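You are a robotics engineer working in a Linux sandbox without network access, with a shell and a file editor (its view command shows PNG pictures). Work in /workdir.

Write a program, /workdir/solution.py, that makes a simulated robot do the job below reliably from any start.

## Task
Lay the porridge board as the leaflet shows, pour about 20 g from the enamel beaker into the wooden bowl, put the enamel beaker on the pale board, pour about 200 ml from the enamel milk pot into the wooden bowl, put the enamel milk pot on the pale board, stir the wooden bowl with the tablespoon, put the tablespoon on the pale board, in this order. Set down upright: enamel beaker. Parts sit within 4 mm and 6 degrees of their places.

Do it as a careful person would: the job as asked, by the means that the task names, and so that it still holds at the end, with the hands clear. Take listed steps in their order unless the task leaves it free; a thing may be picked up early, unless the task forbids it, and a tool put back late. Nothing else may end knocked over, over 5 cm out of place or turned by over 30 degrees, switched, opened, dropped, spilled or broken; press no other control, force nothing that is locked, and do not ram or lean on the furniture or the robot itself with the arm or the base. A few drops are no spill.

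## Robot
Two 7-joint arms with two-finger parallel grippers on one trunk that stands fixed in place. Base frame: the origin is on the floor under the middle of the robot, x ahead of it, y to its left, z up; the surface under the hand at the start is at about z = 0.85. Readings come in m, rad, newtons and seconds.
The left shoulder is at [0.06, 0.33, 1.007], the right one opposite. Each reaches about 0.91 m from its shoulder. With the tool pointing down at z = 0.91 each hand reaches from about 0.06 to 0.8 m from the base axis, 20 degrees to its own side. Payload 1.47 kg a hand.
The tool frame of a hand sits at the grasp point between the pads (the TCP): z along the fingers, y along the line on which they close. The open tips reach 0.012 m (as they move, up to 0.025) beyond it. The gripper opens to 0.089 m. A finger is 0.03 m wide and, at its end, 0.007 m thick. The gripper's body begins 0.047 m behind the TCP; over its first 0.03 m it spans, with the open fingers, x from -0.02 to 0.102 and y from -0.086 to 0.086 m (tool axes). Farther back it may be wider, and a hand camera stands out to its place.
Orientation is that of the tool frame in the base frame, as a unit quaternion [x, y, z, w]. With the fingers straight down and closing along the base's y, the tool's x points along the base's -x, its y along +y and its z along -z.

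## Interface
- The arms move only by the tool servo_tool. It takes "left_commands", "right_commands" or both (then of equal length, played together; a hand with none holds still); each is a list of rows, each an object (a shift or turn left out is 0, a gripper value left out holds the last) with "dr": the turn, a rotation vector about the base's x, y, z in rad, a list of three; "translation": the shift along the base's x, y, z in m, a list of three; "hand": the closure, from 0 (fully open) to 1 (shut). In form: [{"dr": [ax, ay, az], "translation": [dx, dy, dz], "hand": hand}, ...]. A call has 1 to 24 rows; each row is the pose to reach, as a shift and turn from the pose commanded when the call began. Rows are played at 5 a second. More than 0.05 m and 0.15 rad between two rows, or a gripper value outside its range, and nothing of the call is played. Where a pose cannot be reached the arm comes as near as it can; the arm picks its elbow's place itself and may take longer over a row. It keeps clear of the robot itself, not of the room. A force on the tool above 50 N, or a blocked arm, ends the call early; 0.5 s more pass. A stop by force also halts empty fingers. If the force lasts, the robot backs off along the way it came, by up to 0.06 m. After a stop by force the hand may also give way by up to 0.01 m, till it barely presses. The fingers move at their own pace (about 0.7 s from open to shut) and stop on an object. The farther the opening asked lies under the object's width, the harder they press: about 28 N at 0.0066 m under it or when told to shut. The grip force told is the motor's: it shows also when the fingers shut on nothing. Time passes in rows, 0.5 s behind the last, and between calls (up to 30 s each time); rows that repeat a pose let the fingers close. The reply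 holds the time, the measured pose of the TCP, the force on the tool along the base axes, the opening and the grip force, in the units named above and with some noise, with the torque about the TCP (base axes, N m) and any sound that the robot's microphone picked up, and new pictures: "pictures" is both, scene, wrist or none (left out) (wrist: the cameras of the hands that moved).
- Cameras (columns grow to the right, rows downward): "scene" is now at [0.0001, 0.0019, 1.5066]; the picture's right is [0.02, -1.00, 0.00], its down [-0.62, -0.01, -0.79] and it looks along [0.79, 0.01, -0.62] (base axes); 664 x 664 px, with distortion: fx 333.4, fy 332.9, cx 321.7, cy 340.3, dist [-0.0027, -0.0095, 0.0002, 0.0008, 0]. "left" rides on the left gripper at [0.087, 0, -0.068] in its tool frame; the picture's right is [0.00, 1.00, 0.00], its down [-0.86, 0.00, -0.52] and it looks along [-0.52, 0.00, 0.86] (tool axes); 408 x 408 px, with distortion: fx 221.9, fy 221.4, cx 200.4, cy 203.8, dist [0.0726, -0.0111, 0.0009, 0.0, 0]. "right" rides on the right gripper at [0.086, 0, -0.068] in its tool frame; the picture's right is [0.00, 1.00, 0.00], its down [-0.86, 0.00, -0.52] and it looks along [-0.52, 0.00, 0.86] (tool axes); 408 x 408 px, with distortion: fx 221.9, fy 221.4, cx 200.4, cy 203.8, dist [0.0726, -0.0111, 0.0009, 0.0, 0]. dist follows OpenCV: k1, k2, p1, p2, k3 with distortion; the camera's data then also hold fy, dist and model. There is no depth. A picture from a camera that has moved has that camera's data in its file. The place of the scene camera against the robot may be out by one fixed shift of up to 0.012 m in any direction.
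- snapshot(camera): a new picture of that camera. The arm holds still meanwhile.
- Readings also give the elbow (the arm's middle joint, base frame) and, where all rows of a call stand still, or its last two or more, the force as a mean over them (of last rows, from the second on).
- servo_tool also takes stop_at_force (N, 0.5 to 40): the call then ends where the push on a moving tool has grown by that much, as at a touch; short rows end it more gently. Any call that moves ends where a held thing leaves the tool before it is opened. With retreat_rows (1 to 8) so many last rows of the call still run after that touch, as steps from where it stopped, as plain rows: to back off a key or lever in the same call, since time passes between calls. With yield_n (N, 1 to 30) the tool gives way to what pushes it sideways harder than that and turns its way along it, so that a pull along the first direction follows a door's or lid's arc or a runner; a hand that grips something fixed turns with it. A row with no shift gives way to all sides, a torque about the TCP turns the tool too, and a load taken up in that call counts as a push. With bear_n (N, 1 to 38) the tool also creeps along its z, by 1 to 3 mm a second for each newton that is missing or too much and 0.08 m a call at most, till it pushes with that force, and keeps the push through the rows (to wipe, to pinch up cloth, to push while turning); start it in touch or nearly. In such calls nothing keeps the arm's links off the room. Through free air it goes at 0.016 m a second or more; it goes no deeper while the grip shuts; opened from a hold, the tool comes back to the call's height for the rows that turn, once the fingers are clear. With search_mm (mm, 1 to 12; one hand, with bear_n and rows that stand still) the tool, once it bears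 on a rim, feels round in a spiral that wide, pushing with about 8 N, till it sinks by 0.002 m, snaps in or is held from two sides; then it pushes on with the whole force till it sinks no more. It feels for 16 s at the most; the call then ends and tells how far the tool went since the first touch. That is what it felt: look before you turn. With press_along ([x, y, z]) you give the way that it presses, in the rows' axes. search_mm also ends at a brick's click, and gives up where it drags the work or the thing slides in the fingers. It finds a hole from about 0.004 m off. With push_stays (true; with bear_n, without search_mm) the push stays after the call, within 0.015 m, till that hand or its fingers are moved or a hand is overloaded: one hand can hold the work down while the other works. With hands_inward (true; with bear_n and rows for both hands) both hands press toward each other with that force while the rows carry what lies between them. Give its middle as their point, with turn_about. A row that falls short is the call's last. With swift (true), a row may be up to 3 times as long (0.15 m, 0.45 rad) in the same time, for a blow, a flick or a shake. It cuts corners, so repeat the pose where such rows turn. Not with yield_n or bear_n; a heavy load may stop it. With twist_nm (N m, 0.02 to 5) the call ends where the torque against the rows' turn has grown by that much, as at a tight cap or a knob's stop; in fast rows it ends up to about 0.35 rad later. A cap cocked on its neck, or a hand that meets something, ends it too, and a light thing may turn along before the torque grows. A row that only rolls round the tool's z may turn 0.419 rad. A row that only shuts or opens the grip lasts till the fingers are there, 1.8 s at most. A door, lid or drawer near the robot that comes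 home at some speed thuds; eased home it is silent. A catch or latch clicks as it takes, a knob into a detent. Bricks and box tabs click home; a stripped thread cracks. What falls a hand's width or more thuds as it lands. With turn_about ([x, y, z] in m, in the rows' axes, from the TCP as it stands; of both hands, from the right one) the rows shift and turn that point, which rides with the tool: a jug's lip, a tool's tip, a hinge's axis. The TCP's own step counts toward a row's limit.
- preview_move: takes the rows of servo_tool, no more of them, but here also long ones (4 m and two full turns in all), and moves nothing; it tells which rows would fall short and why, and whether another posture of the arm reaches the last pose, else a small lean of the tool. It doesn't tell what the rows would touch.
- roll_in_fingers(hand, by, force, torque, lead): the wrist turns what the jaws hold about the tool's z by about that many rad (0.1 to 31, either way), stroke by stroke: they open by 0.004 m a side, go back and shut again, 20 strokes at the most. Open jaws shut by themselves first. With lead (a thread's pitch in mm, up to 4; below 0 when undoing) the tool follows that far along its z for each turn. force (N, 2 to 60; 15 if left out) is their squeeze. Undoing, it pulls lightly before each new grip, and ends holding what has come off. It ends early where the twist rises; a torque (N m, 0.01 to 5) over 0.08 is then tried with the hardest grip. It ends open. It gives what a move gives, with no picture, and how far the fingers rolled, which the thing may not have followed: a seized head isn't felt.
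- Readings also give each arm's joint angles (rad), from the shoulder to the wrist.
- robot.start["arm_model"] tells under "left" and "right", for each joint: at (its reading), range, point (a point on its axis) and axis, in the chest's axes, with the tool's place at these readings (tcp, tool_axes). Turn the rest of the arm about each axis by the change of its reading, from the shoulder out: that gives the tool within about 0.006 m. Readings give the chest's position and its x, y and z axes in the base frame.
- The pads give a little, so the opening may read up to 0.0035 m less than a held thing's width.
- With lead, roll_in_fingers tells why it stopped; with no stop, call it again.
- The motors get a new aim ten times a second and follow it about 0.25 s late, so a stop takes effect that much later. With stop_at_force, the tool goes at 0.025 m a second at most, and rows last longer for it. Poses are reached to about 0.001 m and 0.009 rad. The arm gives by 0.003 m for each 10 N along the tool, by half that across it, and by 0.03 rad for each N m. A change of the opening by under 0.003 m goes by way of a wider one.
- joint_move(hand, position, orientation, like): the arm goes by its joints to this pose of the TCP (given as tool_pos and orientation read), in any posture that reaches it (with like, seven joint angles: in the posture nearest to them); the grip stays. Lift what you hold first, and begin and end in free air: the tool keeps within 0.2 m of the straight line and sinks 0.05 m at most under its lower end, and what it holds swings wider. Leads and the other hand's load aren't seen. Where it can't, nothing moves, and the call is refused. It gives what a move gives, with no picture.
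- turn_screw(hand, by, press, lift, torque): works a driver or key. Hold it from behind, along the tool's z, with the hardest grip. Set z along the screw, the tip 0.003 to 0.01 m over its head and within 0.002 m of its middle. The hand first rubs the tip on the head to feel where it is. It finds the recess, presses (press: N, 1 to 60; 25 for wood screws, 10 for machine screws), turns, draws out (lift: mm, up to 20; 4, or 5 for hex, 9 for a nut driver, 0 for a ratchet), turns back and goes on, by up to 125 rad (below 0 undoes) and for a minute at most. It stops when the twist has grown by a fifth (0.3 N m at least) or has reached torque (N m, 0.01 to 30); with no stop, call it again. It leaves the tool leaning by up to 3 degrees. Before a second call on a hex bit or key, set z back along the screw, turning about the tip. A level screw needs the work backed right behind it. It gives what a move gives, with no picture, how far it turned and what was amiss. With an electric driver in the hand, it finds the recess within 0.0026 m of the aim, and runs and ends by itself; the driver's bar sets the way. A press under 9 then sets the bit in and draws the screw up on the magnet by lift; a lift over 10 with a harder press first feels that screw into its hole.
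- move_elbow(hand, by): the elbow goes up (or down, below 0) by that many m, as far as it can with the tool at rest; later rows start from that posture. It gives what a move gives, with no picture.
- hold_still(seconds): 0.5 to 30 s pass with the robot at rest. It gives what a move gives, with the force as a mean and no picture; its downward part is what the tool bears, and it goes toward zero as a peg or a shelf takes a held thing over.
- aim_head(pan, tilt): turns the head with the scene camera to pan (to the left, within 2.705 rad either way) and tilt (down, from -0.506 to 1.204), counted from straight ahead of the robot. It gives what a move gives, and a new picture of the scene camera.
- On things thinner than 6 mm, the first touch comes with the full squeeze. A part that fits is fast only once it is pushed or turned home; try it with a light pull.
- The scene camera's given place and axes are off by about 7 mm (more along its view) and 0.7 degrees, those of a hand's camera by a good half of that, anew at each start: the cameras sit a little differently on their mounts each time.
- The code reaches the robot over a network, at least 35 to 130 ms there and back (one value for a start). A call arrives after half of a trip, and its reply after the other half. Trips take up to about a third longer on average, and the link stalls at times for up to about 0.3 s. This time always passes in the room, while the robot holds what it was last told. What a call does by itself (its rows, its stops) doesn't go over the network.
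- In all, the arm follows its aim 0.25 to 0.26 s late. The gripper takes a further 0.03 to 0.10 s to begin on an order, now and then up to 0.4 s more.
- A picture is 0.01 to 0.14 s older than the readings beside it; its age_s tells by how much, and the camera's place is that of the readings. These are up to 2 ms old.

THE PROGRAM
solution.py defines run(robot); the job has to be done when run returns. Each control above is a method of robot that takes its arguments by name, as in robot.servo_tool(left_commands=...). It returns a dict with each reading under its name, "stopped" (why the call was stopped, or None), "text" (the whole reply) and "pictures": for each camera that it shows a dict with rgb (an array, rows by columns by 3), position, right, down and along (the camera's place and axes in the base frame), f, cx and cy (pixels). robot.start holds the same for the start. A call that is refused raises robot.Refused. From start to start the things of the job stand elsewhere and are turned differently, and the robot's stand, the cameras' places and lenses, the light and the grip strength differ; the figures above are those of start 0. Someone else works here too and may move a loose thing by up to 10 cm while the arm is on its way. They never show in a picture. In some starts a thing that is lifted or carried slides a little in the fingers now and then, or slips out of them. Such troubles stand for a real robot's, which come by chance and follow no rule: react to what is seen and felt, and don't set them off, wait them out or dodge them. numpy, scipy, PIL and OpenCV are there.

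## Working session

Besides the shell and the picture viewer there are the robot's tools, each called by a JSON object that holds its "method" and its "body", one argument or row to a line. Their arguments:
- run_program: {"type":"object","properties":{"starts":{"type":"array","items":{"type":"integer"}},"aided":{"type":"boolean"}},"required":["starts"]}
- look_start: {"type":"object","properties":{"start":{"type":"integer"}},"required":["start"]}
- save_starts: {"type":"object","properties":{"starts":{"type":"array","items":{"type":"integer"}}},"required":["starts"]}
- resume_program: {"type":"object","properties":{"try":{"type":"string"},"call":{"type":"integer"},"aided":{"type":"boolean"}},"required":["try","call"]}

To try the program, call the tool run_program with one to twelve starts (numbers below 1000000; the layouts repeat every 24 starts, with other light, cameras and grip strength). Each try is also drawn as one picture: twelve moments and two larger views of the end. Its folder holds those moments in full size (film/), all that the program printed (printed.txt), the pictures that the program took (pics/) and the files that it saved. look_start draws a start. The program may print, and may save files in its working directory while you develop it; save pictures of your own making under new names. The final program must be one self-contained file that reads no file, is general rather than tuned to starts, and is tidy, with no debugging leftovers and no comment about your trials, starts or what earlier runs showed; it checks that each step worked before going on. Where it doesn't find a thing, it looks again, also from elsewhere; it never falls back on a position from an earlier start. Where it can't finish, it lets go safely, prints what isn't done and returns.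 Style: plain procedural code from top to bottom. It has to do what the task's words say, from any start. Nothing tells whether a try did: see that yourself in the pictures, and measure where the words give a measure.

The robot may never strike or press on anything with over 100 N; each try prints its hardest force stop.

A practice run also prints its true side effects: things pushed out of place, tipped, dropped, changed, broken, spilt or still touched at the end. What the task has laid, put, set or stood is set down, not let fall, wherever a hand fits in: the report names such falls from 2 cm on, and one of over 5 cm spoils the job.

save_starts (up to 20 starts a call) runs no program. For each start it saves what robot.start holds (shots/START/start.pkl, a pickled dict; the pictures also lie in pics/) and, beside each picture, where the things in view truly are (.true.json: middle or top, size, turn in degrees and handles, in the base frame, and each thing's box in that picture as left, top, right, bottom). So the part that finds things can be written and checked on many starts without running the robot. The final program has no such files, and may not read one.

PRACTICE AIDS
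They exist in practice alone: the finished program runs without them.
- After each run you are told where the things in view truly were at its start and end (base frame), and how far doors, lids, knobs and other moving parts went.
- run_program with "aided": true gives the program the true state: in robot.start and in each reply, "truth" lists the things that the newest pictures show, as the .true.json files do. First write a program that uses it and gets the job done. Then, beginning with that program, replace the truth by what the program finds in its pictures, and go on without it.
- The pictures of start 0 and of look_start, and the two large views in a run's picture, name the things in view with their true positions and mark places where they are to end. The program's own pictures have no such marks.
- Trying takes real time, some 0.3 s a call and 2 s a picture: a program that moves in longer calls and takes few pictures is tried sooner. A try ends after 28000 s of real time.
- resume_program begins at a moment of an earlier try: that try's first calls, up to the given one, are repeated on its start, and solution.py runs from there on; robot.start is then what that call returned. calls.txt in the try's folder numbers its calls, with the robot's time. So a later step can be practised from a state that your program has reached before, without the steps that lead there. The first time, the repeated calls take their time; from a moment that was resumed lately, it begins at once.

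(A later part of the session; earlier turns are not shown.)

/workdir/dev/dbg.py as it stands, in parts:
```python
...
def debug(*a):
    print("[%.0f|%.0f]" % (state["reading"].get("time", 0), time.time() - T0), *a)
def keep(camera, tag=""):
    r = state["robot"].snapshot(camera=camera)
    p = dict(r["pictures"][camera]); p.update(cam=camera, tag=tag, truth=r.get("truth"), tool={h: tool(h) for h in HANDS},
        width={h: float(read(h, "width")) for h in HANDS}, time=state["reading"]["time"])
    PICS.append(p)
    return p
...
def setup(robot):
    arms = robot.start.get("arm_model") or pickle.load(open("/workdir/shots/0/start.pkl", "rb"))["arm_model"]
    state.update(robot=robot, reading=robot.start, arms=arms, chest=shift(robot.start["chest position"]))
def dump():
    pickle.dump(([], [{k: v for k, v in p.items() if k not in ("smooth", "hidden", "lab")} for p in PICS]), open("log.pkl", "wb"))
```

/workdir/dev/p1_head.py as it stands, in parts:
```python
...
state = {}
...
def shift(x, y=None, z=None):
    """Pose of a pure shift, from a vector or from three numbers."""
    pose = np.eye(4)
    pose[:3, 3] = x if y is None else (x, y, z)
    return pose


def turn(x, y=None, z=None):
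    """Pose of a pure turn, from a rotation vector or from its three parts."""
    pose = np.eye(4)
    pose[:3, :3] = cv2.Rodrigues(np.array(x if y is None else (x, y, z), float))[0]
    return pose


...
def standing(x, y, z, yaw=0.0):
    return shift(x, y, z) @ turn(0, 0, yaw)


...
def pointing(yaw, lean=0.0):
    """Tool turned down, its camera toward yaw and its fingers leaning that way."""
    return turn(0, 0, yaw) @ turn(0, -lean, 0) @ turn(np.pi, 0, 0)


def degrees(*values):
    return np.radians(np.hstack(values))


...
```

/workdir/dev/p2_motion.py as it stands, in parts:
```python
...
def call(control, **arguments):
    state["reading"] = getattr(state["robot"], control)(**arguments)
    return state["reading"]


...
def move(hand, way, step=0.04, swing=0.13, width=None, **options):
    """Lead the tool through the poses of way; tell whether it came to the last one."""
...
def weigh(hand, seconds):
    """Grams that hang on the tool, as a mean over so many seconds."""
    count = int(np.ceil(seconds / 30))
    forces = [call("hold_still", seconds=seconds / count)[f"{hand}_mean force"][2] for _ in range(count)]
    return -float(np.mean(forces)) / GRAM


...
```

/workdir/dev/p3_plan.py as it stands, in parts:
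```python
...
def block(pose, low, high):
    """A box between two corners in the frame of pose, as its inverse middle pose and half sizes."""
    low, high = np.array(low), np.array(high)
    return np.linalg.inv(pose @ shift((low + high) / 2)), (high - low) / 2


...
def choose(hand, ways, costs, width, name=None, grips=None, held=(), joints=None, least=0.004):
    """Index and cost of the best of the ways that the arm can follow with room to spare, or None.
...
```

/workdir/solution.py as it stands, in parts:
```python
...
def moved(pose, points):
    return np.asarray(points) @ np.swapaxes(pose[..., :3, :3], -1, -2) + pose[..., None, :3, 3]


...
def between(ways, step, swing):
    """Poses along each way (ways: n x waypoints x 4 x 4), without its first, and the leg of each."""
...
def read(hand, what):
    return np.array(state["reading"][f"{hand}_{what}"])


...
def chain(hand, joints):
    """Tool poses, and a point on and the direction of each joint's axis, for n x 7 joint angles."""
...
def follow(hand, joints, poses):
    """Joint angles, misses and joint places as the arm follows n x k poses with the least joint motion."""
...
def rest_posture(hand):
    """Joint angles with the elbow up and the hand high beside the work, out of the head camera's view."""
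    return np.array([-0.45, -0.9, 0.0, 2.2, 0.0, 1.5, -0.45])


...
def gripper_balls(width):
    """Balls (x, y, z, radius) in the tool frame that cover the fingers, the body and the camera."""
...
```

```bash
cd /workdir; cat dev/e3.py dev/vis.py dev/sheet.py
```

```text
def run(robot):
    setup(robot)
    try: go()
    finally: dump()
def raised(T,z):
    T=T.copy(); T[2,3]=z; return T
def fetch(hand,name,grasps,gcost,goal,width):
    ways=[];costs=[];grips=[]
    for g,c in zip(grasps,gcost):
        grip=np.linalg.inv(g)@things[name]; back=np.linalg.inv(grip)
        for dy in degrees(np.arange(-120,121,30)):
            end=standing(*goal,yaw_of(things[name])+dy)
            for z in (0.9,0.945):
                ways.append([g@shift(0,0,-0.07),g,raised(things[name],z)@back,raised(end,z)@back,end@back]); costs.append(c+0.2*abs(dy)+5*(z-0.9)); grips.append(grip)
    t=time.time(); k,c=choose(hand,ways,costs,width,name,np.array(grips),(2,3,4)); print('plan time',time.time()-t)
    w=ways[k]; print('grasp',w[1][:3,3],w[1][:3,2],w[1][:3,0])
    was=things[name]; move(hand,w[:1],width=width); see_truth(hand,name+' pre'); see_truth()
    if apart(was,things[name])>0.003:
        debug('moved',name,things[name][:3,3]); D=things[name]@np.linalg.inv(was); return fetch(hand,name,[D@g for g in grasps],gcost,goal,width)
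    move(hand,w[1:2],step=0.02,stop_at_force=6); keep(hand,name+' open')
    debug('closed',set_fingers(hand,0),read(hand,'grip_force'),read(hand,'wrist_force'),read(hand,'ft_torque')); print(see_truth(hand,name+' closed').get(name))
    move(hand,w[2:3],step=0.02); debug('weight',weigh(hand,10),read(hand,'ft_torque'),read(hand,'width')); print(see_truth(hand,name+' lifted').get(name))
    move(hand,w[3:4],step=0.03); print(see_truth(hand,name+' over').get(name),goal); keep('scene',name+' over')
    if name==BOWL:
        R=pointing(0.9,1.3); T=shift(np.array([goal[0],goal[1],0.93])+[0,0,0.0])@R@shift(-0.03,0,-0.17); T[2,3]=0.93
        r=choose('right',[[raised(T,1.1),T]],[0],OPEN)
        if r: move('right',[raised(T,1.1),T]); keep('right','bowl side'); rest('right')
    move(hand,[shift(0,0,0.02)@w[4]],step=0.02)
    move(hand,[shift(0,0,-0.006)@w[4]],step=0.003,stop_at_force=4); debug('down',tool(hand)[:3,3]-w[4][:3,3],read(hand,'wrist_force'),read(hand,'ft_torque')); print(see_truth(hand,name+' down').get(name))
    set_fingers(hand,width); move(hand,[tool(hand)@shift(0,0,-0.07)]); print(see_truth(hand,name+' left').get(name),goal)
    rest(hand); see_truth()
def go():
    for h in HANDS: rest(h); debug(read(h,'joint angles'))
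    call('aim_head',pan=0.0,tilt=0.8); see_truth(); note_surroundings()
    debug('a'); weigh('left',30); debug('b')
    gs=[];cs=[]
    for a in degrees(np.arange(0,360,15)):
        for s in (1,-1):
            gs.append(things[BOWL]@turn(0,0,a)@shift(0.0715,0,0.049)@turn(0,np.radians(20),0)@pointing(s*np.pi/2)@shift(0,0,-0.01)); cs.append(0)
    fetch('left',BOWL,gs,cs,moved(things[BOARD],[RECESS[BOWL]])[0],0.035)
    for j in JARS:
        gs=[];cs=[]
        for a in degrees(np.arange(0,360,15)):
            for l in (0,15,30,45):
                gs.append(things[j]@shift(0,0,0.036)@pointing(a,np.radians(l))@shift(0,0,-0.008)); cs.append(l/60)
        fetch('left',j,gs,cs,moved(things[BOARD],[RECESS[j]])[0],0.066)
import numpy as np, cv2, pickle
from scipy.spatial.transform import Rotation as Rot
from scipy.ndimage import map_coordinates
from scipy.optimize import least_squares
np.set_printoptions(precision=4,suppress=True,linewidth=160)
def rot(v): return Rot.from_rotvec(v).as_matrix()
def campose(p,c=None):
    A=np.c_[p['right'],p['down'],p['along']]; U,_,V=np.linalg.svd(A); A=U@V
    if c is None: return np.array(p['position']),A
    return p['position']+A@c[:3],A@rot(c[3:6])
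def project(p,P,c=None):
    o,A=campose(p,c); X=(np.asarray(P)-o)@A
    x=X[...,0]/X[...,2]; y=X[...,1]/X[...,2]; k1,k2,p1,p2,k3=p['dist']; r=x*x+y*y
    g=1+k1*r+k2*r*r+k3*r**3
    return np.stack([p['f']*(x*g+2*p1*x*y+p2*(r+2*x*x))+p['cx'],p['fy']*(y*g+p1*(r+2*y*y)+2*p2*x*y)+p['cy']],-1)
def rays(p,uv,c=None):
    K=np.array([[p['f'],0,p['cx']],[0,p['fy'],p['cy']],[0,0,1]])
    n=cv2.undistortPoints(np.asarray(uv,float).reshape(-1,1,2),K,np.array(p['dist'],float)).reshape(-1,2)
    o,A=campose(p,c); return o,np.c_[n,np.ones(len(n))]@A.T
def onplane(p,uv,z,c=None):
    o,d=rays(p,uv,c); return o+d*((z-o[2])/d[:,2])[:,None]
def ortho(p,centre,half,z,res=0.0005,c=None):
    xs=np.arange(half[0],-half[0],-res)+centre[0]; ys=np.arange(half[1],-half[1],-res)+centre[1]
    X,Y=np.meshgrid(xs,ys,indexing='ij'); uv=project(p,np.stack([X,Y,np.full_like(X,z)],-1),c).astype(np.float32)
    return cv2.remap(p['rgb'],uv[...,0],uv[...,1],cv2.INTER_CUBIC)
def rz(a): return rot([0,0,a])
def ring(r,z,n=48,c=(0,0)):
    a=np.arange(n)*2*np.pi/n
    return np.c_[c[0]+r*np.cos(a),c[1]+r*np.sin(a),np.full(n,z)]
def slab(a,b,r,z0,z1):
    P=ring(r,0,48); P[:,0]+=np.sign(P[:,0]+1e-9)*(a/2-r); P[:,1]+=np.sign(P[:,1]+1e-9)*(b/2-r)
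    return np.r_[P+[0,0,z0],P+[0,0,z1]]
def hull(p,P,c=None,gap=4.):
    """weights W (n x len(P)) as index pairs + fraction, and outward normals"""
    uv=project(p,P,c); h=cv2.convexHull(uv.astype(np.float32),returnPoints=False).ravel()
    a=h; b=np.roll(h,-1); L=np.linalg.norm(uv[b]-uv[a],axis=1); s=np.r_[0,np.cumsum(L)]
    t=np.arange(0,s[-1],gap); k=np.searchsorted(s,t,'right')-1; f=(t-s[k])/L[k]
    d=(uv[b]-uv[a])[k]/L[k,None]; n=np.c_[d[:,1],-d[:,0]]
    if np.sum(n*(uv[a[k]]-uv.mean(0)))<0: n=-n
    return a[k],b[k],f[:,None],n
def fingers(p):
    m=np.zeros(p['rgb'].shape[:2],bool)
    if p['rgb'].shape[0]<500:
        g=cv2.GaussianBlur(p['rgb'],(0,0),1.5).astype(int)
        dark=((g.max(2)<70)&(g.max(2)-g.min(2)<12)).astype(np.uint8); dark[:225]=0
        n,l=cv2.connectedComponents(dark)
        for k in set(l[330:400,:30].ravel())|set(l[330:400,-30:].ravel()):
            if k: m|=l==k
        m[362:]=True
        m=cv2.dilate(m.astype(np.uint8),np.ones((9,9)))>0
    return m
def edges(p,uv,n,reach):
    if 'sm' not in p: p['sm']=cv2.GaussianBlur(p['rgb'].astype(np.float32),(0,0),0.7); p['mask']=fingers(p)
    s=np.arange(-reach-1,reach+1.01,0.5); t=np.c_[-n[:,1],n[:,0]]
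    prof=0
    for o in (-1.2,0,1.2):
        q=(uv[:,None]+n[:,None]*s[None,:,None]+o*t[:,None]).astype(np.float32)
        prof=prof+cv2.remap(p['sm'],q[...,0],q[...,1],cv2.INTER_CUBIC,borderMode=cv2.BORDER_REPLICATE)/3
    g=np.linalg.norm(prof[:,2:]-prof[:,:-2],axis=2); s=s[1:-1]
    k=np.argmax(g[:,1:-1]*np.exp(-0.5*(s[1:-1]/reach)**2),1)+1; i=np.arange(len(k))
    k=np.clip(k+np.argmax(np.c_[g[i,k-1],g[i,k],g[i,k+1]],1)-1,1,len(s)-2)
    a,b,c=g[i,k-1],g[i,k],g[i,k+1]; d=s[k]+0.25*(a-c)/np.minimum(a-2*b+c,-1e-6)
    H,W=p['mask'].shape; u=np.round(uv).astype(int)
    ok=(u[:,0]>2)&(u[:,1]>2)&(u[:,0]<W-3)&(u[:,1]<H-3)
    ok&=~p['mask'][np.clip(u[:,1],0,H-1),np.clip(u[:,0],0,W-1)]
    return uv+n*d[:,None], ok&(b>=a)&(b>=c)&(b>4), ok
def fit(x0,sig,items,reaches=(8,4,2,2),verbose=False):
    """items: (pic, shape(x)->P, cam(x)->c)"""
    x0=np.array(x0,float); sig=np.array(sig,float); x=x0.copy()
    for reach in reaches:
        obs=[]; tot=0
        for p,shape,cam in items:
            P=shape(x); a,b,f,n=hull(p,P,cam(x)); uv=project(p,P[a]*(1-f)+P[b]*f,cam(x))
            e,ok,seen=edges(p,uv,n,reach); obs.append((a[ok],b[ok],f[ok],n[ok],e[ok])); tot+=seen.sum()
        def res(x):
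            out=[]
            for (p,shape,cam),(a,b,f,n,e) in zip(items,obs):
                P=shape(x); out.append(np.sum((project(p,P[a]*(1-f)+P[b]*f,cam(x))-e)*n,1))
            return np.concatenate(out)
        r=res(x); J=np.stack([(res(x+np.eye(len(x))[i]*sig[i]*1e-3)-r)*1e3 for i in range(len(x))],1); z0=(x-x0)/sig; z=np.zeros(len(x))
        for it in range(15):
            w=1/(1+((r+J@z)/max(0.4,reach/6))**2)
            H=J.T@(J*w[:,None])+np.eye(len(x)); z=-np.linalg.solve(H,J.T@(w*r)+z0)
        x=x+z*sig
    r=res(x)
    if verbose: print('n',len(r),'of',tot,'median',np.median(np.abs(r)).round(3),'bias',np.median(r).round(3),'inl',np.mean(np.abs(r)<1).round(2),'sd',np.sqrt(np.diag(np.linalg.inv(H)))*sig*1000)
    return x
def draw(p,P,c=None,im=None,k=3,col=(0,255,0)):
    if im is None: im=cv2.resize(p['rgb'],None,fx=k,fy=k,interpolation=cv2.INTER_CUBIC)
    a,b,f,n=hull(p,P,c,2.); uv=project(p,P[a]*(1-f)+P[b]*f,c)
    for u,v in (uv+0.5)*k-0.5: cv2.circle(im,(int(round(u)),int(round(v))),0,col,-1)
    return im
import sys,pickle,numpy as np,cv2
def sheet(ims,path,cols=4,size=408):
    rows=(len(ims)+cols-1)//cols
    out=np.zeros((rows*size,cols*size,3),np.uint8)
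    for i,im in enumerate(ims):
        s=size/max(im.shape[:2]); im=cv2.resize(im,None,fx=s,fy=s,interpolation=cv2.INTER_AREA if s<1 else cv2.INTER_CUBIC)[:size,:size]
        out[(i//cols)*size:(i//cols)*size+im.shape[0],(i%cols)*size:(i%cols)*size+im.shape[1]]=im
    cv2.imwrite(path,out[...,::-1])
if __name__=='__main__':
    log,pics=pickle.load(open(sys.argv[1]+'/log.pkl','rb'))
    idx=eval(sys.argv[2]); cols=int(sys.argv[3]) if len(sys.argv)>3 else 4; size=int(sys.argv[4]) if len(sys.argv)>4 else 408
    ims=[]
    for i in idx:
        im=pics[i]['rgb'].copy(); cv2.putText(im,f"{i} {pics[i]['tag']}",(3,14),0,0.45,(255,255,0),1); ims.append(im)
    sheet(ims,'/tmp/m0.png',cols,size)
```

```bash
cd /workdir; sed -n 75,90p runs/008_start0/calls.txt; tail -c 1200 solution.py; cat runs/008_start0/printed.txt | cut -c1-220
```

```text
75 162.0 s servo_tool
76 162.2 s snapshot
77 165.5 s servo_tool
78 166.9 s servo_tool
79 167.9 s servo_tool
80 168.0 s snapshot
81 171.6 s servo_tool
82 202.2 s hold_still
83 202.3 s snapshot
84 207.8 s servo_tool
85 208.6 s servo_tool
86 215.2 s hold_still
87 215.4 s snapshot
88 218.0 s servo_tool
89 224.6 s hold_still
90 224.7 s snapshot
f dump():
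    pickle.dump(([], [{k: v for k, v in p.items() if k not in ("smooth", "hidden", "lab")} for p in PICS]), open("log.pkl", "wb"))
def run(robot):
    setup(robot)
    try: go()
    finally: dump()
def go():
    h='left'
    things[BOWL]=standing(0.522,0.1,0.857); phi=4.18879
    grip=np.linalg.inv(shift(0,0,0.062)@pointing(0,np.radians(60))@shift(0,0,-0.006))
    def at(t):
        back=np.interp(t,[0,60,130],[0.02,0.015,0.0]); up=np.interp(t,[0,60,100,130],[0.175,0.125,0.105,0.12])
        return standing(*things[BOWL][:3,3],phi)@shift(-back,0,up)@turn(0,np.radians(t),0)@np.linalg.inv(grip@shift(0.0275,0,0.085))
    debug('full',weigh(h,90)); keep(h,'full')
    move(h,[at(t) for t in (30,60,90)],swing=0.08); move(h,[at(96),at(102)],swing=0.03); keep(h,'102')
    axis=(at(102)@grip)[:3,2]
    for k,(amp,n) in enumerate([(4,3),(6,3),(8,3),(8,3),(10,3),(10,3),(10,3),(12,3),(12,3),(12,3),(14,3),(14,3)]):
        rows=[{'translation':(axis*amp*1e-3*s).tolist()} for s in [-1,1]*n]+[{}]
        call('servo_tool',left_commands=rows); debug(amp,n,round(weigh(h,15),1)); keep(h,f'{k} amp {amp}')
    move(h,[at(115),at(130)],swing=0.05); debug('empty',weigh(h,90)); keep(h,'empty')
[151|8] chose left enamel beaker cost 2.34 room 0.015 arm 0.078 margin 0.72 jerk 0.20 reach 0.546 of 23
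grasp [ 0.6962 -0.0681  0.9155] [ 0.2962 -0.8138 -0.5   ] [ 0.171  -0.4698  0.866 ] 4.1887902047863905
settle [0.1 0.  0.7] [ 2.5251 -1.0347 -1.    ]
settle [0.1 0.  0.7] [ 2.5251 -1.0347 -1.    ]
settle [0.1 0.  0.7] [ 2.5251 -1.0347 -1.    ]
[167|25] closed 0.0547 28.1
([0.698, -0.074, 0.911], -10.0, 0)
[202|79] full 101.93679918450562 [-0.01  0.01 -0.02] 0.0534
[215|126] 70 99.9 0.0534 None ([0.552, 0.152, 0.988], -42.0, 71)
[225|145] 80 109.1 0.0534 None ([0.55, 0.147, 0.99], -36.0, 81)
[234|160] 88 106.0 0.0534 None ([0.547, 0.144, 0.993], -31.0, 89)
[242|181] 94 106.0 0.0534 None ([0.545, 0.139, 0.993], -27.0, 95)
[250|194] 100 117.2 0.0534 None ([0.543, 0.137, 0.995], -23.0, 101)
[259|212] 105 108.1 0.0534 None ([0.541, 0.133, 0.999], -20.0, 106)
[267|224] 110 116.2 0.0534 None ([0.539, 0.129, 1.005], -17.0, 111)
[276|252] 115 81.5 0.0534 None ([0.537, 0.126, 1.01], -14.0, 116)
[284|264] 120 87.7 0.0534 None ([0.534, 0.121, 1.015], -12.0, 121)
[292|279] 125 80.5 0.0534 None ([0.533, 0.117, 1.019], -9.0, 126)
[301|292] 130 78.5 0.0534 None ([0.529, 0.113, 1.023], -7.0, 131)
[340|345] after 73.39449541284404
[340|349] chose left enamel beaker cost 0.23 room 0.028 arm 0.120 margin 0.89 jerk 0.07 reach 0.571 of 7
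[346|357] move ended left stopped in row 8 (left hand): the force on the tool changed by as much as was asked; the commanded pose now lies on the row's line, as far along as the tool got 0.005470783628120851 [-0.04   0.7
[346|357] down [-0.0005 -0.0004 -0.005 ] [0.2 0.  0.2]
([0.732, 0.137, 0.904], -23.0, 0)
[354|371] chose left enamel milk pot cost 2.49 room 0.016 arm 0.161 margin 0.85 jerk 0.22 reach 0.609 of 34
grasp [ 0.4675 -0.2409  0.9415] [ 0.0179 -0.3416 -0.9397] [ 0.0492 -0.9384  0.342 ] 0.6981317007977318
settle [0.2 0.2 0.9] [ 1.0579 -0.3886  1.307 ]
settle [0.2 0.1 0.9] [ 1.0579 -0.4886  1.307 ]
settle [0.1 0.1 0.9] [ 0.9579 -0.4886  1.307 ]
[369|390] closed 0.0097 28.1
([0.51, -0.221, 0.915], 97.0, 6)
[404|461] full 491.3353720693171 [-0.16  0.16  0.  ] 0.0087
[411|520] 35 488.3 0.0087 None ([0.42, 0.039, 0.988], 136.0, 39)
[418|578] 44 491.3 0.0084 None ([0.421, 0.039, 0.98], 137.0, 49)
[423|627] 48 497.5 0.0084 None ([0.422, 0.04, 0.981], 137.0, 53)
[428|794] 52 493.4 0.0084 None ([0.424, 0.041, 0.983], 137.0, 57)
[433|999] 56 477.1 0.0084 None ([0.427, 0.044, 0.986], 136.0, 60)
[438|1229] 60 430.2 0.0084 None ([0.428, 0.045, 0.987], 136.0, 65)
[443|1407] 64 375.1 0.0084 None ([0.431, 0.048, 0.99], 136.0, 69)
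[448|1625] 68 352.7 0.0084 None ([0.435, 0.05, 0.991], 136.0, 73)
[453|1817] 71 357.8 0.0084 None ([0.437, 0.052, 0.992], 135.0, 75)
[489|1948] after 331.29459734964325
[489|1951] chose left enamel milk pot cost 0.21 room 0.027 arm 0.152 margin 0.95 jerk 0.11 reach 0.544 of 9
[496|1957] move ended left stopped in row 5 (left hand): the force on the tool changed by as much as was asked; the commanded pose now lies on the row's line, as far along as the tool got 0.017442714528784216 [-0.286  0.
[496|1957] down [0.0005 0.0008 0.0068] [ 0.1 -0.3 -2.1]
([0.702, 0.339, 0.911], 154.0, 0)
```

{"method": "resume_program", "body": {
  "try": "008_start0",
  "call": 81,
  "aided": true
}}

```text
start 0: the program ran to its end; ended at 580 s after 48 calls; force stops 0; side effects: flake beaker tipped; flake beaker is still touched; picture: runs/009_start0/film.png
truly, at the start (base frame, m): porridge board middle [0.52, 0.058, 0.858], turned -90.0 degrees; wooden bowl middle [0.523, 0.304, 0.882], turned -88.0 degrees; raspberry jar middle [0.706, 0.301, 0.887], turned 106.0 degrees; hazelnut jar middle [0.784, 0.169, 0.887], turned 147.0 degrees; enamel beaker middle [0.698, -0.073, 0.893], turned -10.0 degrees; pale board top [0.727, 0.239, 0.861], turned -87.0 degrees; enamel milk pot middle [0.518, -0.221, 0.9], turned 93.0 degrees; tablespoon middle [0.594, -0.38, 0.859], turned 179.0 degrees
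truly, at the end (base frame, m): porridge board middle [0.52, 0.058, 0.858], turned -90.0 degrees; wooden bowl middle [0.522, 0.1, 0.889], turned -88.0 degrees; raspberry jar middle [0.561, -0.033, 0.883], turned 105.0 degrees; hazelnut jar middle [0.478, -0.033, 0.883], turned -179.0 degrees; enamel beaker middle [0.532, 0.117, 1.024], turned -9.0 degrees; enamel milk pot middle [0.518, -0.221, 0.9], turned 93.0 degrees; tablespoon middle [0.594, -0.38, 0.859], turned 179.0 degrees; pale board middle [0.727, 0.239, 0.855], turned -87.0 degrees; porridge leaflet middle [0.859, -0.147, 0.983], turned -92.0 degrees; cereal tin lid middle [0.945, 0.15, 0.989], turned -84.0 degrees; cereal tin middle [0.945, 0.15, 0.92], turned -84.0 degrees
truly, parts that move: left hot plate heat dial turns from 210 (shut) to 0 (open) degrees: 210 at the start, 210 to 210 on the way, 210 at the end
[264|180] full 108.39279646619099
[289|289] 4 3 99.9
[306|325] 6 3 105.0
[324|356] 8 3 105.0
[342|381] 8 3 103.0
[360|405] 10 3 103.0
[378|430] 10 3 105.0
[396|464] 10 3 110.1
[414|502] 12 3 111.1
[432|544] 12 3 106.0
[450|585] 12 3 99.9
[468|618] 14 3 96.8
[485|644] 14 3 107.0
[580|787] empty 81.20965001698949
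```

```bash
cd /workdir; python3 dev/sheet.py runs/009_start0 "list(range(15))" 5 380
```

```text
(no output)
```

View /tmp/m0.png

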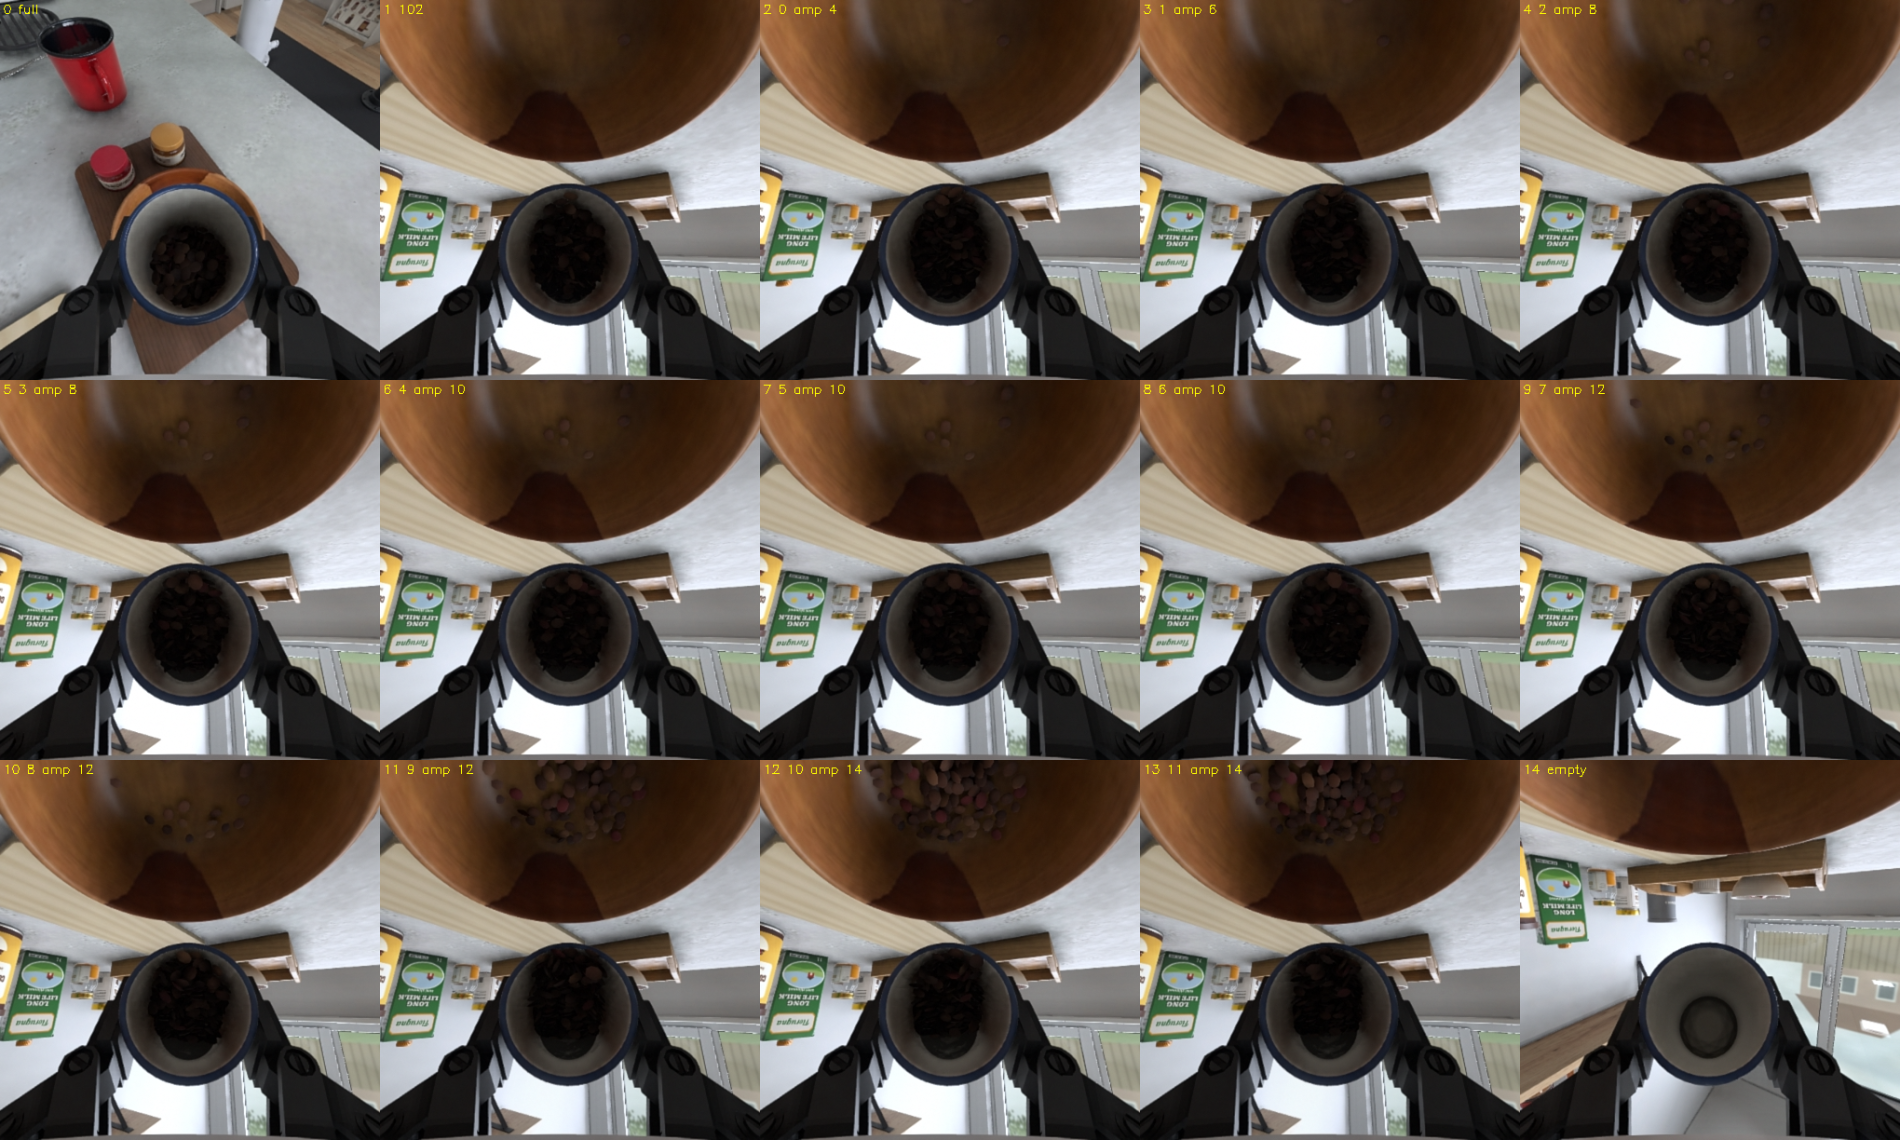

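```bash
cd /workdir; cat > dev/e6.py <<'EOF'
def run(robot):
    setup(robot)
    try: go()
    finally: dump()
def go():
    h='left'
    grip=np.linalg.inv(shift(0,0,0.062)@pointing(0,np.radians(60))@shift(0,0,-0.006))
    state['surroundings']=[block(np.eye(4),(2,2,0),(3,3,1))]
    def at(x,y,z,phi,t):
        return standing(x,y,z,phi)@turn(0,np.radians(t),0)@np.linalg.inv(grip@shift(0.0275,0,0.085))
    spots=[(0.36,y) for y in np.arange(-0.14,0.5,0.07)]+[(0.28,y) for y in np.arange(-0.14,0.5,0.07)[::-1]]
    phis=degrees(np.arange(180,361,15))
    ways=[[at(*spots[0],1.05,p,0),at(*spots[0],0.95,p,60)]+[at(*s,0.88,p,102) for s in spots] for p in phis]
    k,c=choose(h,ways,np.zeros(len(ways)),0.054); phi=phis[k]; print('phi',np.degrees(phi))
    debug('full',weigh(h,WEIGH)); keep(h,'full')
    move(h,[at(*spots[0],1.05,phi,0)],step=0.02,swing=0.08)
    move(h,[at(*spots[0],0.95,phi,60),at(*spots[0],0.89,phi,90)],step=0.02,swing=0.08); move(h,[at(*spots[0],0.88,phi,102)],swing=0.03); keep(h,'102')
    axis=(at(*spots[0],0.88,phi,102)@grip)[:3,2]
    for k,s in enumerate(spots):
        if k: move(h,[at(*s,0.88,phi,102)],step=0.008)
        amp,n=SHAKES[min(k,len(SHAKES)-1)]
        rows=[{'translation':(axis*amp*1e-3*q).tolist()} for q in [-1,1]*n]+[{},{}]
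        call('servo_tool',left_commands=rows); keep(h,f'{k} amp {amp}x{n}')
    last=(0.21,spots[-1][1]+0.15)
    move(h,[at(*last,0.88,phi,102)],step=0.008); move(h,[at(*last,0.91,phi,130)],swing=0.05); debug('empty',weigh(h,WEIGH)); keep(h,'empty')
    move(h,[at(0.36,0.3,1.2,phi,30)]); 
    call('aim_head',pan=0.2,tilt=1.1); keep('scene','table')
    for y in (-0.1,0.04,0.18,0.32,0.45):
        T=shift(0.29,y,0.99)@pointing(np.pi/2,np.radians(31))
        if y>0.1 and y<0.2: move(h,[at(0.6,0.55,1.2,phi+0.8,30)])
        T=shift(0.3,y-0.04,0.95)@pointing(np.pi/2,np.radians(31)); move('right',[shift(0,0,0.05)@T,T]); keep('right',f'count {y}')
WEIGH=240
SHAKES=[(10,3),(12,3),(12,3),(13,2),(14,2),(14,2),(14,2),(15,2),(15,2),(15,2),(16,2)]
EOF
cat dev/p1_head.py dev/p2_motion.py dev/p3_plan.py dev/dbg.py dev/e6.py > solution.py
python3 - <<'EOF'
import json
t=json.load(open('/workdir/shots/0/pics/000_scene.true.json')) if False else None
import glob
f=glob.glob('/workdir/shots/0/pics/*scene.true.json')[0]
d=json.load(open(f))
for x in (d if isinstance(d,list) else d.get('things',d)): print(x)
EOF
```

```text
{'name': 'porridge board', 'centre': [0.52, 0.058, 0.858], 'size': [0.28, 0.19, 0.016], 'yaw': -90.0, 'tilt': 0, 'foot_top_z': [0.85, 0.866], 'box': [240, 389, 366, 460]}
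{'name': 'wooden bowl', 'centre': [0.523, 0.304, 0.882], 'size': [0.154, 0.154, 0.063], 'yaw': -88.0, 'tilt': 0, 'foot_top_z': [0.85, 0.913], 'box': [165, 380, 234, 436]}
{'name': 'raspberry jar', 'centre': [0.706, 0.301, 0.887], 'size': [0.048, 0.048, 0.052], 'yaw': 106.0, 'tilt': 0, 'foot_top_z': [0.861, 0.913], 'box': [213, 347, 233, 372]}
{'name': 'hazelnut jar', 'centre': [0.784, 0.169, 0.887], 'size': [0.048, 0.048, 0.052], 'yaw': 147.0, 'tilt': 0, 'foot_top_z': [0.861, 0.913], 'box': [265, 332, 282, 354]}
{'name': 'enamel beaker', 'centre': [0.698, -0.073, 0.893], 'size': [0.056, 0.056, 0.085], 'yaw': -10.0, 'tilt': 0, 'foot_top_z': [0.85, 0.935], 'box': [347, 344, 369, 379]}
{'name': 'pale board', 'top': [0.727, 0.239, 0.861], 'size': [0.32, 0.15], 'yaw': -87.0}
{'name': 'enamel milk pot', 'centre': [0.518, -0.221, 0.9], 'size': [0.15, 0.11, 0.1], 'yaw': 93.0, 'tilt': 0, 'foot_top_z': [0.85, 0.95], 'handles': [[0.515, -0.152, 0.914]], 'box': [394, 380, 464, 443]}
{'name': 'tablespoon', 'centre': [0.594, -0.38, 0.859], 'size': [0.198, 0.041, 0.019], 'yaw': 179.0, 'tilt': 0, 'foot_top_z': [0.85, 0.869], 'handles': [[0.624, -0.381, 0.859]], 'box': [463, 376, 497, 433]}
```

{"method": "resume_program", "body": {
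  "try": "008_start0",
  "call": 81,
  "aided": true
}}

```text
start 0: the program crashed; ended at 172 s after 0 calls; force stops 0; side effects: flake beaker is still touched; picture: runs/010_start0/film.png
truly, at the start (base frame, m): porridge board middle [0.52, 0.058, 0.858], turned -90.0 degrees; wooden bowl middle [0.523, 0.304, 0.882], turned -88.0 degrees; raspberry jar middle [0.706, 0.301, 0.887], turned 106.0 degrees; hazelnut jar middle [0.784, 0.169, 0.887], turned 147.0 degrees; enamel beaker middle [0.698, -0.073, 0.893], turned -10.0 degrees; pale board top [0.727, 0.239, 0.861], turned -87.0 degrees; enamel milk pot middle [0.518, -0.221, 0.9], turned 93.0 degrees; tablespoon middle [0.594, -0.38, 0.859], turned 179.0 degrees
truly, at the end (base frame, m): porridge board middle [0.52, 0.058, 0.858], turned -90.0 degrees; wooden bowl middle [0.522, 0.1, 0.889], turned -88.0 degrees; raspberry jar middle [0.561, -0.033, 0.883], turned 105.0 degrees; hazelnut jar middle [0.478, -0.033, 0.883], turned -179.0 degrees; enamel beaker middle [0.543, 0.138, 0.995], turned -63.0 degrees; enamel milk pot middle [0.518, -0.221, 0.9], turned 93.0 degrees; tablespoon middle [0.594, -0.38, 0.859], turned 179.0 degrees; pale board middle [0.727, 0.239, 0.855], turned -87.0 degrees; cereal tin lid middle [0.945, 0.15, 0.989], turned -84.0 degrees; cereal tin middle [0.945, 0.15, 0.92], turned -84.0 degrees; porridge leaflet middle [0.859, -0.147, 0.983], turned -92.0 degrees; strawberry middle [0.64, 0.546, 0.891], turned 153.0 degrees; strawberry middle [0.654, 0.549, 0.912], turned 106.0 degrees; strawberry middle [0.613, 0.572, 0.889], turned -154.0 degrees
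[172|22] no way left None 13 7
Traceback (most recent call last):
  File "solution.py", line 415, in run
    try: go()
         ~~^^
  File "solution.py", line 426, in go
    k,c=choose(h,ways,np.zeros(len(ways)),0.054); phi=phis[k]; print('phi',np.degrees(phi))
    ^^^
TypeError: cannot unpack non-iterable NoneType object
```

```bash
cd /workdir; cat > /tmp/t1.py <<'EOF'
exec(open('/workdir/solution.py').read())
class R: start=pickle.load(open('/workdir/shots/0/start.pkl','rb'))
setup(R)
h='left'
grip=np.linalg.inv(shift(0,0,0.062)@pointing(0,np.radians(60))@shift(0,0,-0.006))
def at(x,y,z,phi,t): return standing(x,y,z,phi)@turn(0,np.radians(t),0)@np.linalg.inv(grip@shift(0.0275,0,0.085))
j0=rest_posture(h)
P0=at(0.532,0.117,1.032,4.18879,0)
poses,_=between(np.array([[chain(h,j0[None])[0][0],P0]]),0.03,0.1); tr,mi,_=follow(h,j0,poses); j=tr[0,-1]; print(j,mi.max())
low,high=np.transpose(state['arms'][h]['range']); print(low,high)
for phi in range(180,400,15):
    p=np.radians(phi)
    spots=[(0.36,y) for y in np.arange(-0.14,0.5,0.07)]+[(0.28,y) for y in np.arange(-0.14,0.5,0.07)[::-1]]
    w=[P0,at(*spots[0],1.05,p,0),at(*spots[0],0.95,p,60)]+[at(*s,0.88,p,102) for s in spots]
    poses,legs=between(np.array([w]),0.03,0.1); tr,mi,_=follow(h,j,poses)
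    print(phi,[int(mi[0][legs==l].max()*1000) for l in range(len(w)-1)],np.minimum(tr-low,high-tr).min().round(2), (moved(poses,gripper_balls(.054)[:,:3])[...,2]-gripper_balls(.054)[:,3]).min().round(3))
EOF
python3 /tmp/t1.py
```

```text
[ 0.2646  0.5303 -0.3923  1.4632  0.9999  1.8965 -2.2762] 1.409460137288985e-07
[-3.0543 -2.0246 -3.0543 -0.0524 -3.0543 -1.6581 -3.0543] [3.0543 2.0595 3.0543 3.1591 3.0543 3.1067 3.0543]
180 [109, 310, 413, 374, 326, 284, 239, 842, 1002, 1002, 1015, 1024, 1026, 1011, 1002, 992, 994, 1018, 1033, 1068, 1088, 1133] 0.0 0.882
195 [0, 0, 0, 0, 0, 0, 0, 0, 0, 0, 0, 0, 34, 325, 316, 151, 79, 0, 0, 0, 0, 0] 0.0 0.882
210 [0, 0, 0, 0, 0, 0, 0, 0, 0, 0, 0, 0, 72, 210, 130, 110, 0, 0, 0, 0, 0, 0] 0.0 0.882
225 [0, 0, 0, 0, 0, 0, 0, 0, 0, 0, 0, 0, 62, 131, 126, 29, 0, 0, 0, 0, 0, 0] 0.0 0.882
240 [0, 0, 0, 0, 0, 0, 0, 0, 0, 0, 0, 0, 10, 19, 0, 0, 0, 0, 0, 0, 0, 0] 0.0 0.882
255 [0, 0, 0, 0, 0, 0, 0, 0, 0, 0, 0, 0, 0, 0, 0, 0, 0, 0, 0, 0, 0, 0] 0.09 0.882
270 [0, 0, 0, 0, 0, 0, 0, 0, 0, 0, 0, 0, 0, 0, 0, 0, 0, 0, 0, 0, 0, 0] 0.21 0.882
285 [0, 0, 62, 128, 218, 298, 307, 314, 323, 320, 305, 292, 672, 960, 954, 972, 985, 1016, 1034, 1075, 1099, 1149] 0.0 0.882
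300 [0, 266, 473, 442, 372, 262, 167, 76, 14, 23, 50, 94, 78, 34, 2, 2, 11, 52, 148, 244, 336, 419] 0.0 0.882
315 [19, 70, 246, 275, 239, 170, 96, 121, 146, 171, 182, 181, 175, 164, 157, 130, 103, 78, 77, 120, 224, 236] 0.0 0.882
330 [18, 70, 272, 282, 263, 195, 99, 79, 109, 141, 140, 156, 151, 132, 126, 104, 71, 81, 117, 161, 252, 265] 0.0 0.882
345 [24, 70, 298, 313, 287, 306, 365, 368, 370, 363, 367, 379, 412, 408, 399, 399, 407, 402, 393, 388, 391, 304] 0.0 0.882
360 [27, 69, 339, 324, 298, 231, 189, 148, 106, 70, 81, 126, 121, 102, 63, 76, 123, 166, 207, 244, 278, 322] 0.0 0.882
375 [24, 80, 352, 324, 315, 409, 407, 402, 386, 376, 383, 404, 435, 427, 411, 410, 424, 438, 437, 434, 436, 438] 0.0 0.882
390 [171, 186, 339, 337, 327, 302, 269, 232, 185, 150, 142, 149, 138, 112, 129, 158, 198, 239, 276, 309, 337, 352] 0.0 0.882
```

```bash
cd /workdir; python3 - <<'EOF'
s=open('dev/e6.py').read()
a=s.index("    phis=degrees"); b=s.index("    debug('full'")
s=s[:a]+"    phi=np.radians(265)\n"+s[b:]
s=s.replace("spots=[(0.36,y) for y in np.arange(-0.14,0.5,0.07)]+[(0.28,y) for y in np.arange(-0.14,0.5,0.07)[::-1]]","spots=[(0.37,y) for y in np.arange(-0.14,0.45,0.07)]+[(0.29,y) for y in np.arange(-0.14,0.45,0.07)[::-1]]")
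s=s.replace("last=(0.21,spots[-1][1]+0.15)","last=(0.32,-0.22)")
s=s.replace("""    for y in (-0.1,0.04,0.18,0.32,0.45):
        T=shift(0.29,y,0.99)@pointing(np.pi/2,np.radians(31))
        if y>0.1 and y<0.2: move(h,[at(0.6,0.55,1.2,phi+0.8,30)])
        T=shift(0.3,y-0.04,0.95)@pointing(np.pi/2,np.radians(31)); move('right',[shift(0,0,0.05)@T,T]); keep('right',f'count {y}')""",
"""    move(h,[at(0.55,0.6,1.2,phi,10)])
    for y in (-0.18,-0.04,0.1,0.24,0.38):
        T=shift(0.33,y-0.03,0.93)@pointing(np.pi/2,np.radians(31)); move('right',[shift(0,0,0.05)@T,T]); keep('right',f'count {y}')""")
open('dev/e6.py','w').write(s)
EOF
cat dev/p1_head.py dev/p2_motion.py dev/p3_plan.py dev/dbg.py dev/e6.py > solution.py
```

```text
(no output)
```

{"method": "resume_program", "body": {
  "try": "008_start0",
  "call": 81,
  "aided": false
}}

```text
start 0: the program ran to its end; ended at 773 s after 91 calls; force stops 0; side effects: spilled 10 ml or g; flake beaker is still touched; something was spilt; picture: runs/011_start0/film.png
truly, at the start (base frame, m): porridge board middle [0.52, 0.058, 0.858], turned -90.0 degrees; wooden bowl middle [0.523, 0.304, 0.882], turned -88.0 degrees; raspberry jar middle [0.706, 0.301, 0.887], turned 106.0 degrees; hazelnut jar middle [0.784, 0.169, 0.887], turned 147.0 degrees; enamel beaker middle [0.698, -0.073, 0.893], turned -10.0 degrees; pale board top [0.727, 0.239, 0.861], turned -87.0 degrees; enamel milk pot middle [0.518, -0.221, 0.9], turned 93.0 degrees; tablespoon middle [0.594, -0.38, 0.859], turned 179.0 degrees
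truly, at the end (base frame, m): porridge board middle [0.52, 0.058, 0.858], turned -90.0 degrees; wooden bowl middle [0.522, 0.1, 0.889], turned -88.0 degrees; raspberry jar middle [0.561, -0.033, 0.883], turned 105.0 degrees; hazelnut jar middle [0.478, -0.033, 0.883], turned -179.0 degrees; enamel beaker middle [0.494, 0.535, 1.167], turned -39.0 degrees; pale board top [0.727, 0.239, 0.861], turned -87.0 degrees; enamel milk pot middle [0.518, -0.221, 0.9], turned 93.0 degrees; strawberry middle [0.632, 0.599, 0.909], turned -66.0 degrees; strawberry middle [0.654, 0.549, 0.912], turned 106.0 degrees; strawberry middle [0.613, 0.572, 0.889], turned -154.0 degrees; strawberry middle [0.617, 0.604, 0.888], turned -86.0 degrees; strawberry middle [0.64, 0.546, 0.891], turned 153.0 degrees; strawberry middle [0.632, 0.625, 0.896], turned -30.0 degrees; cereal bowl middle [0.64, 0.58, 0.893], turned -90.0 degrees; strawberry middle [0.643, 0.576, 0.882], turned 139.0 degrees; strawberry middle [0.67, 0.572, 0.891], turned 12.0 degrees
[417|343] full 106.52395514780838
[507|591] move ended left None 0.05038906740210961 [ 1.159  1.201  0.503  0.391 -0.74   2.281 -0.421]
[508|593] move ended left None 0.12304745062418115 [ 1.159  1.199  0.503  0.393 -0.74   2.279 -0.419]
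[753|952] empty 96.83995922528032
[761|993] move ended left None 0.12114654600115957 [-0.709  0.806 -0.353  0.346  1.065  2.505 -1.974]
```

```bash
cd /workdir; python3 dev/sheet.py runs/011_start0 "list(range(27))" 7 280
```

```text
(no output)
```

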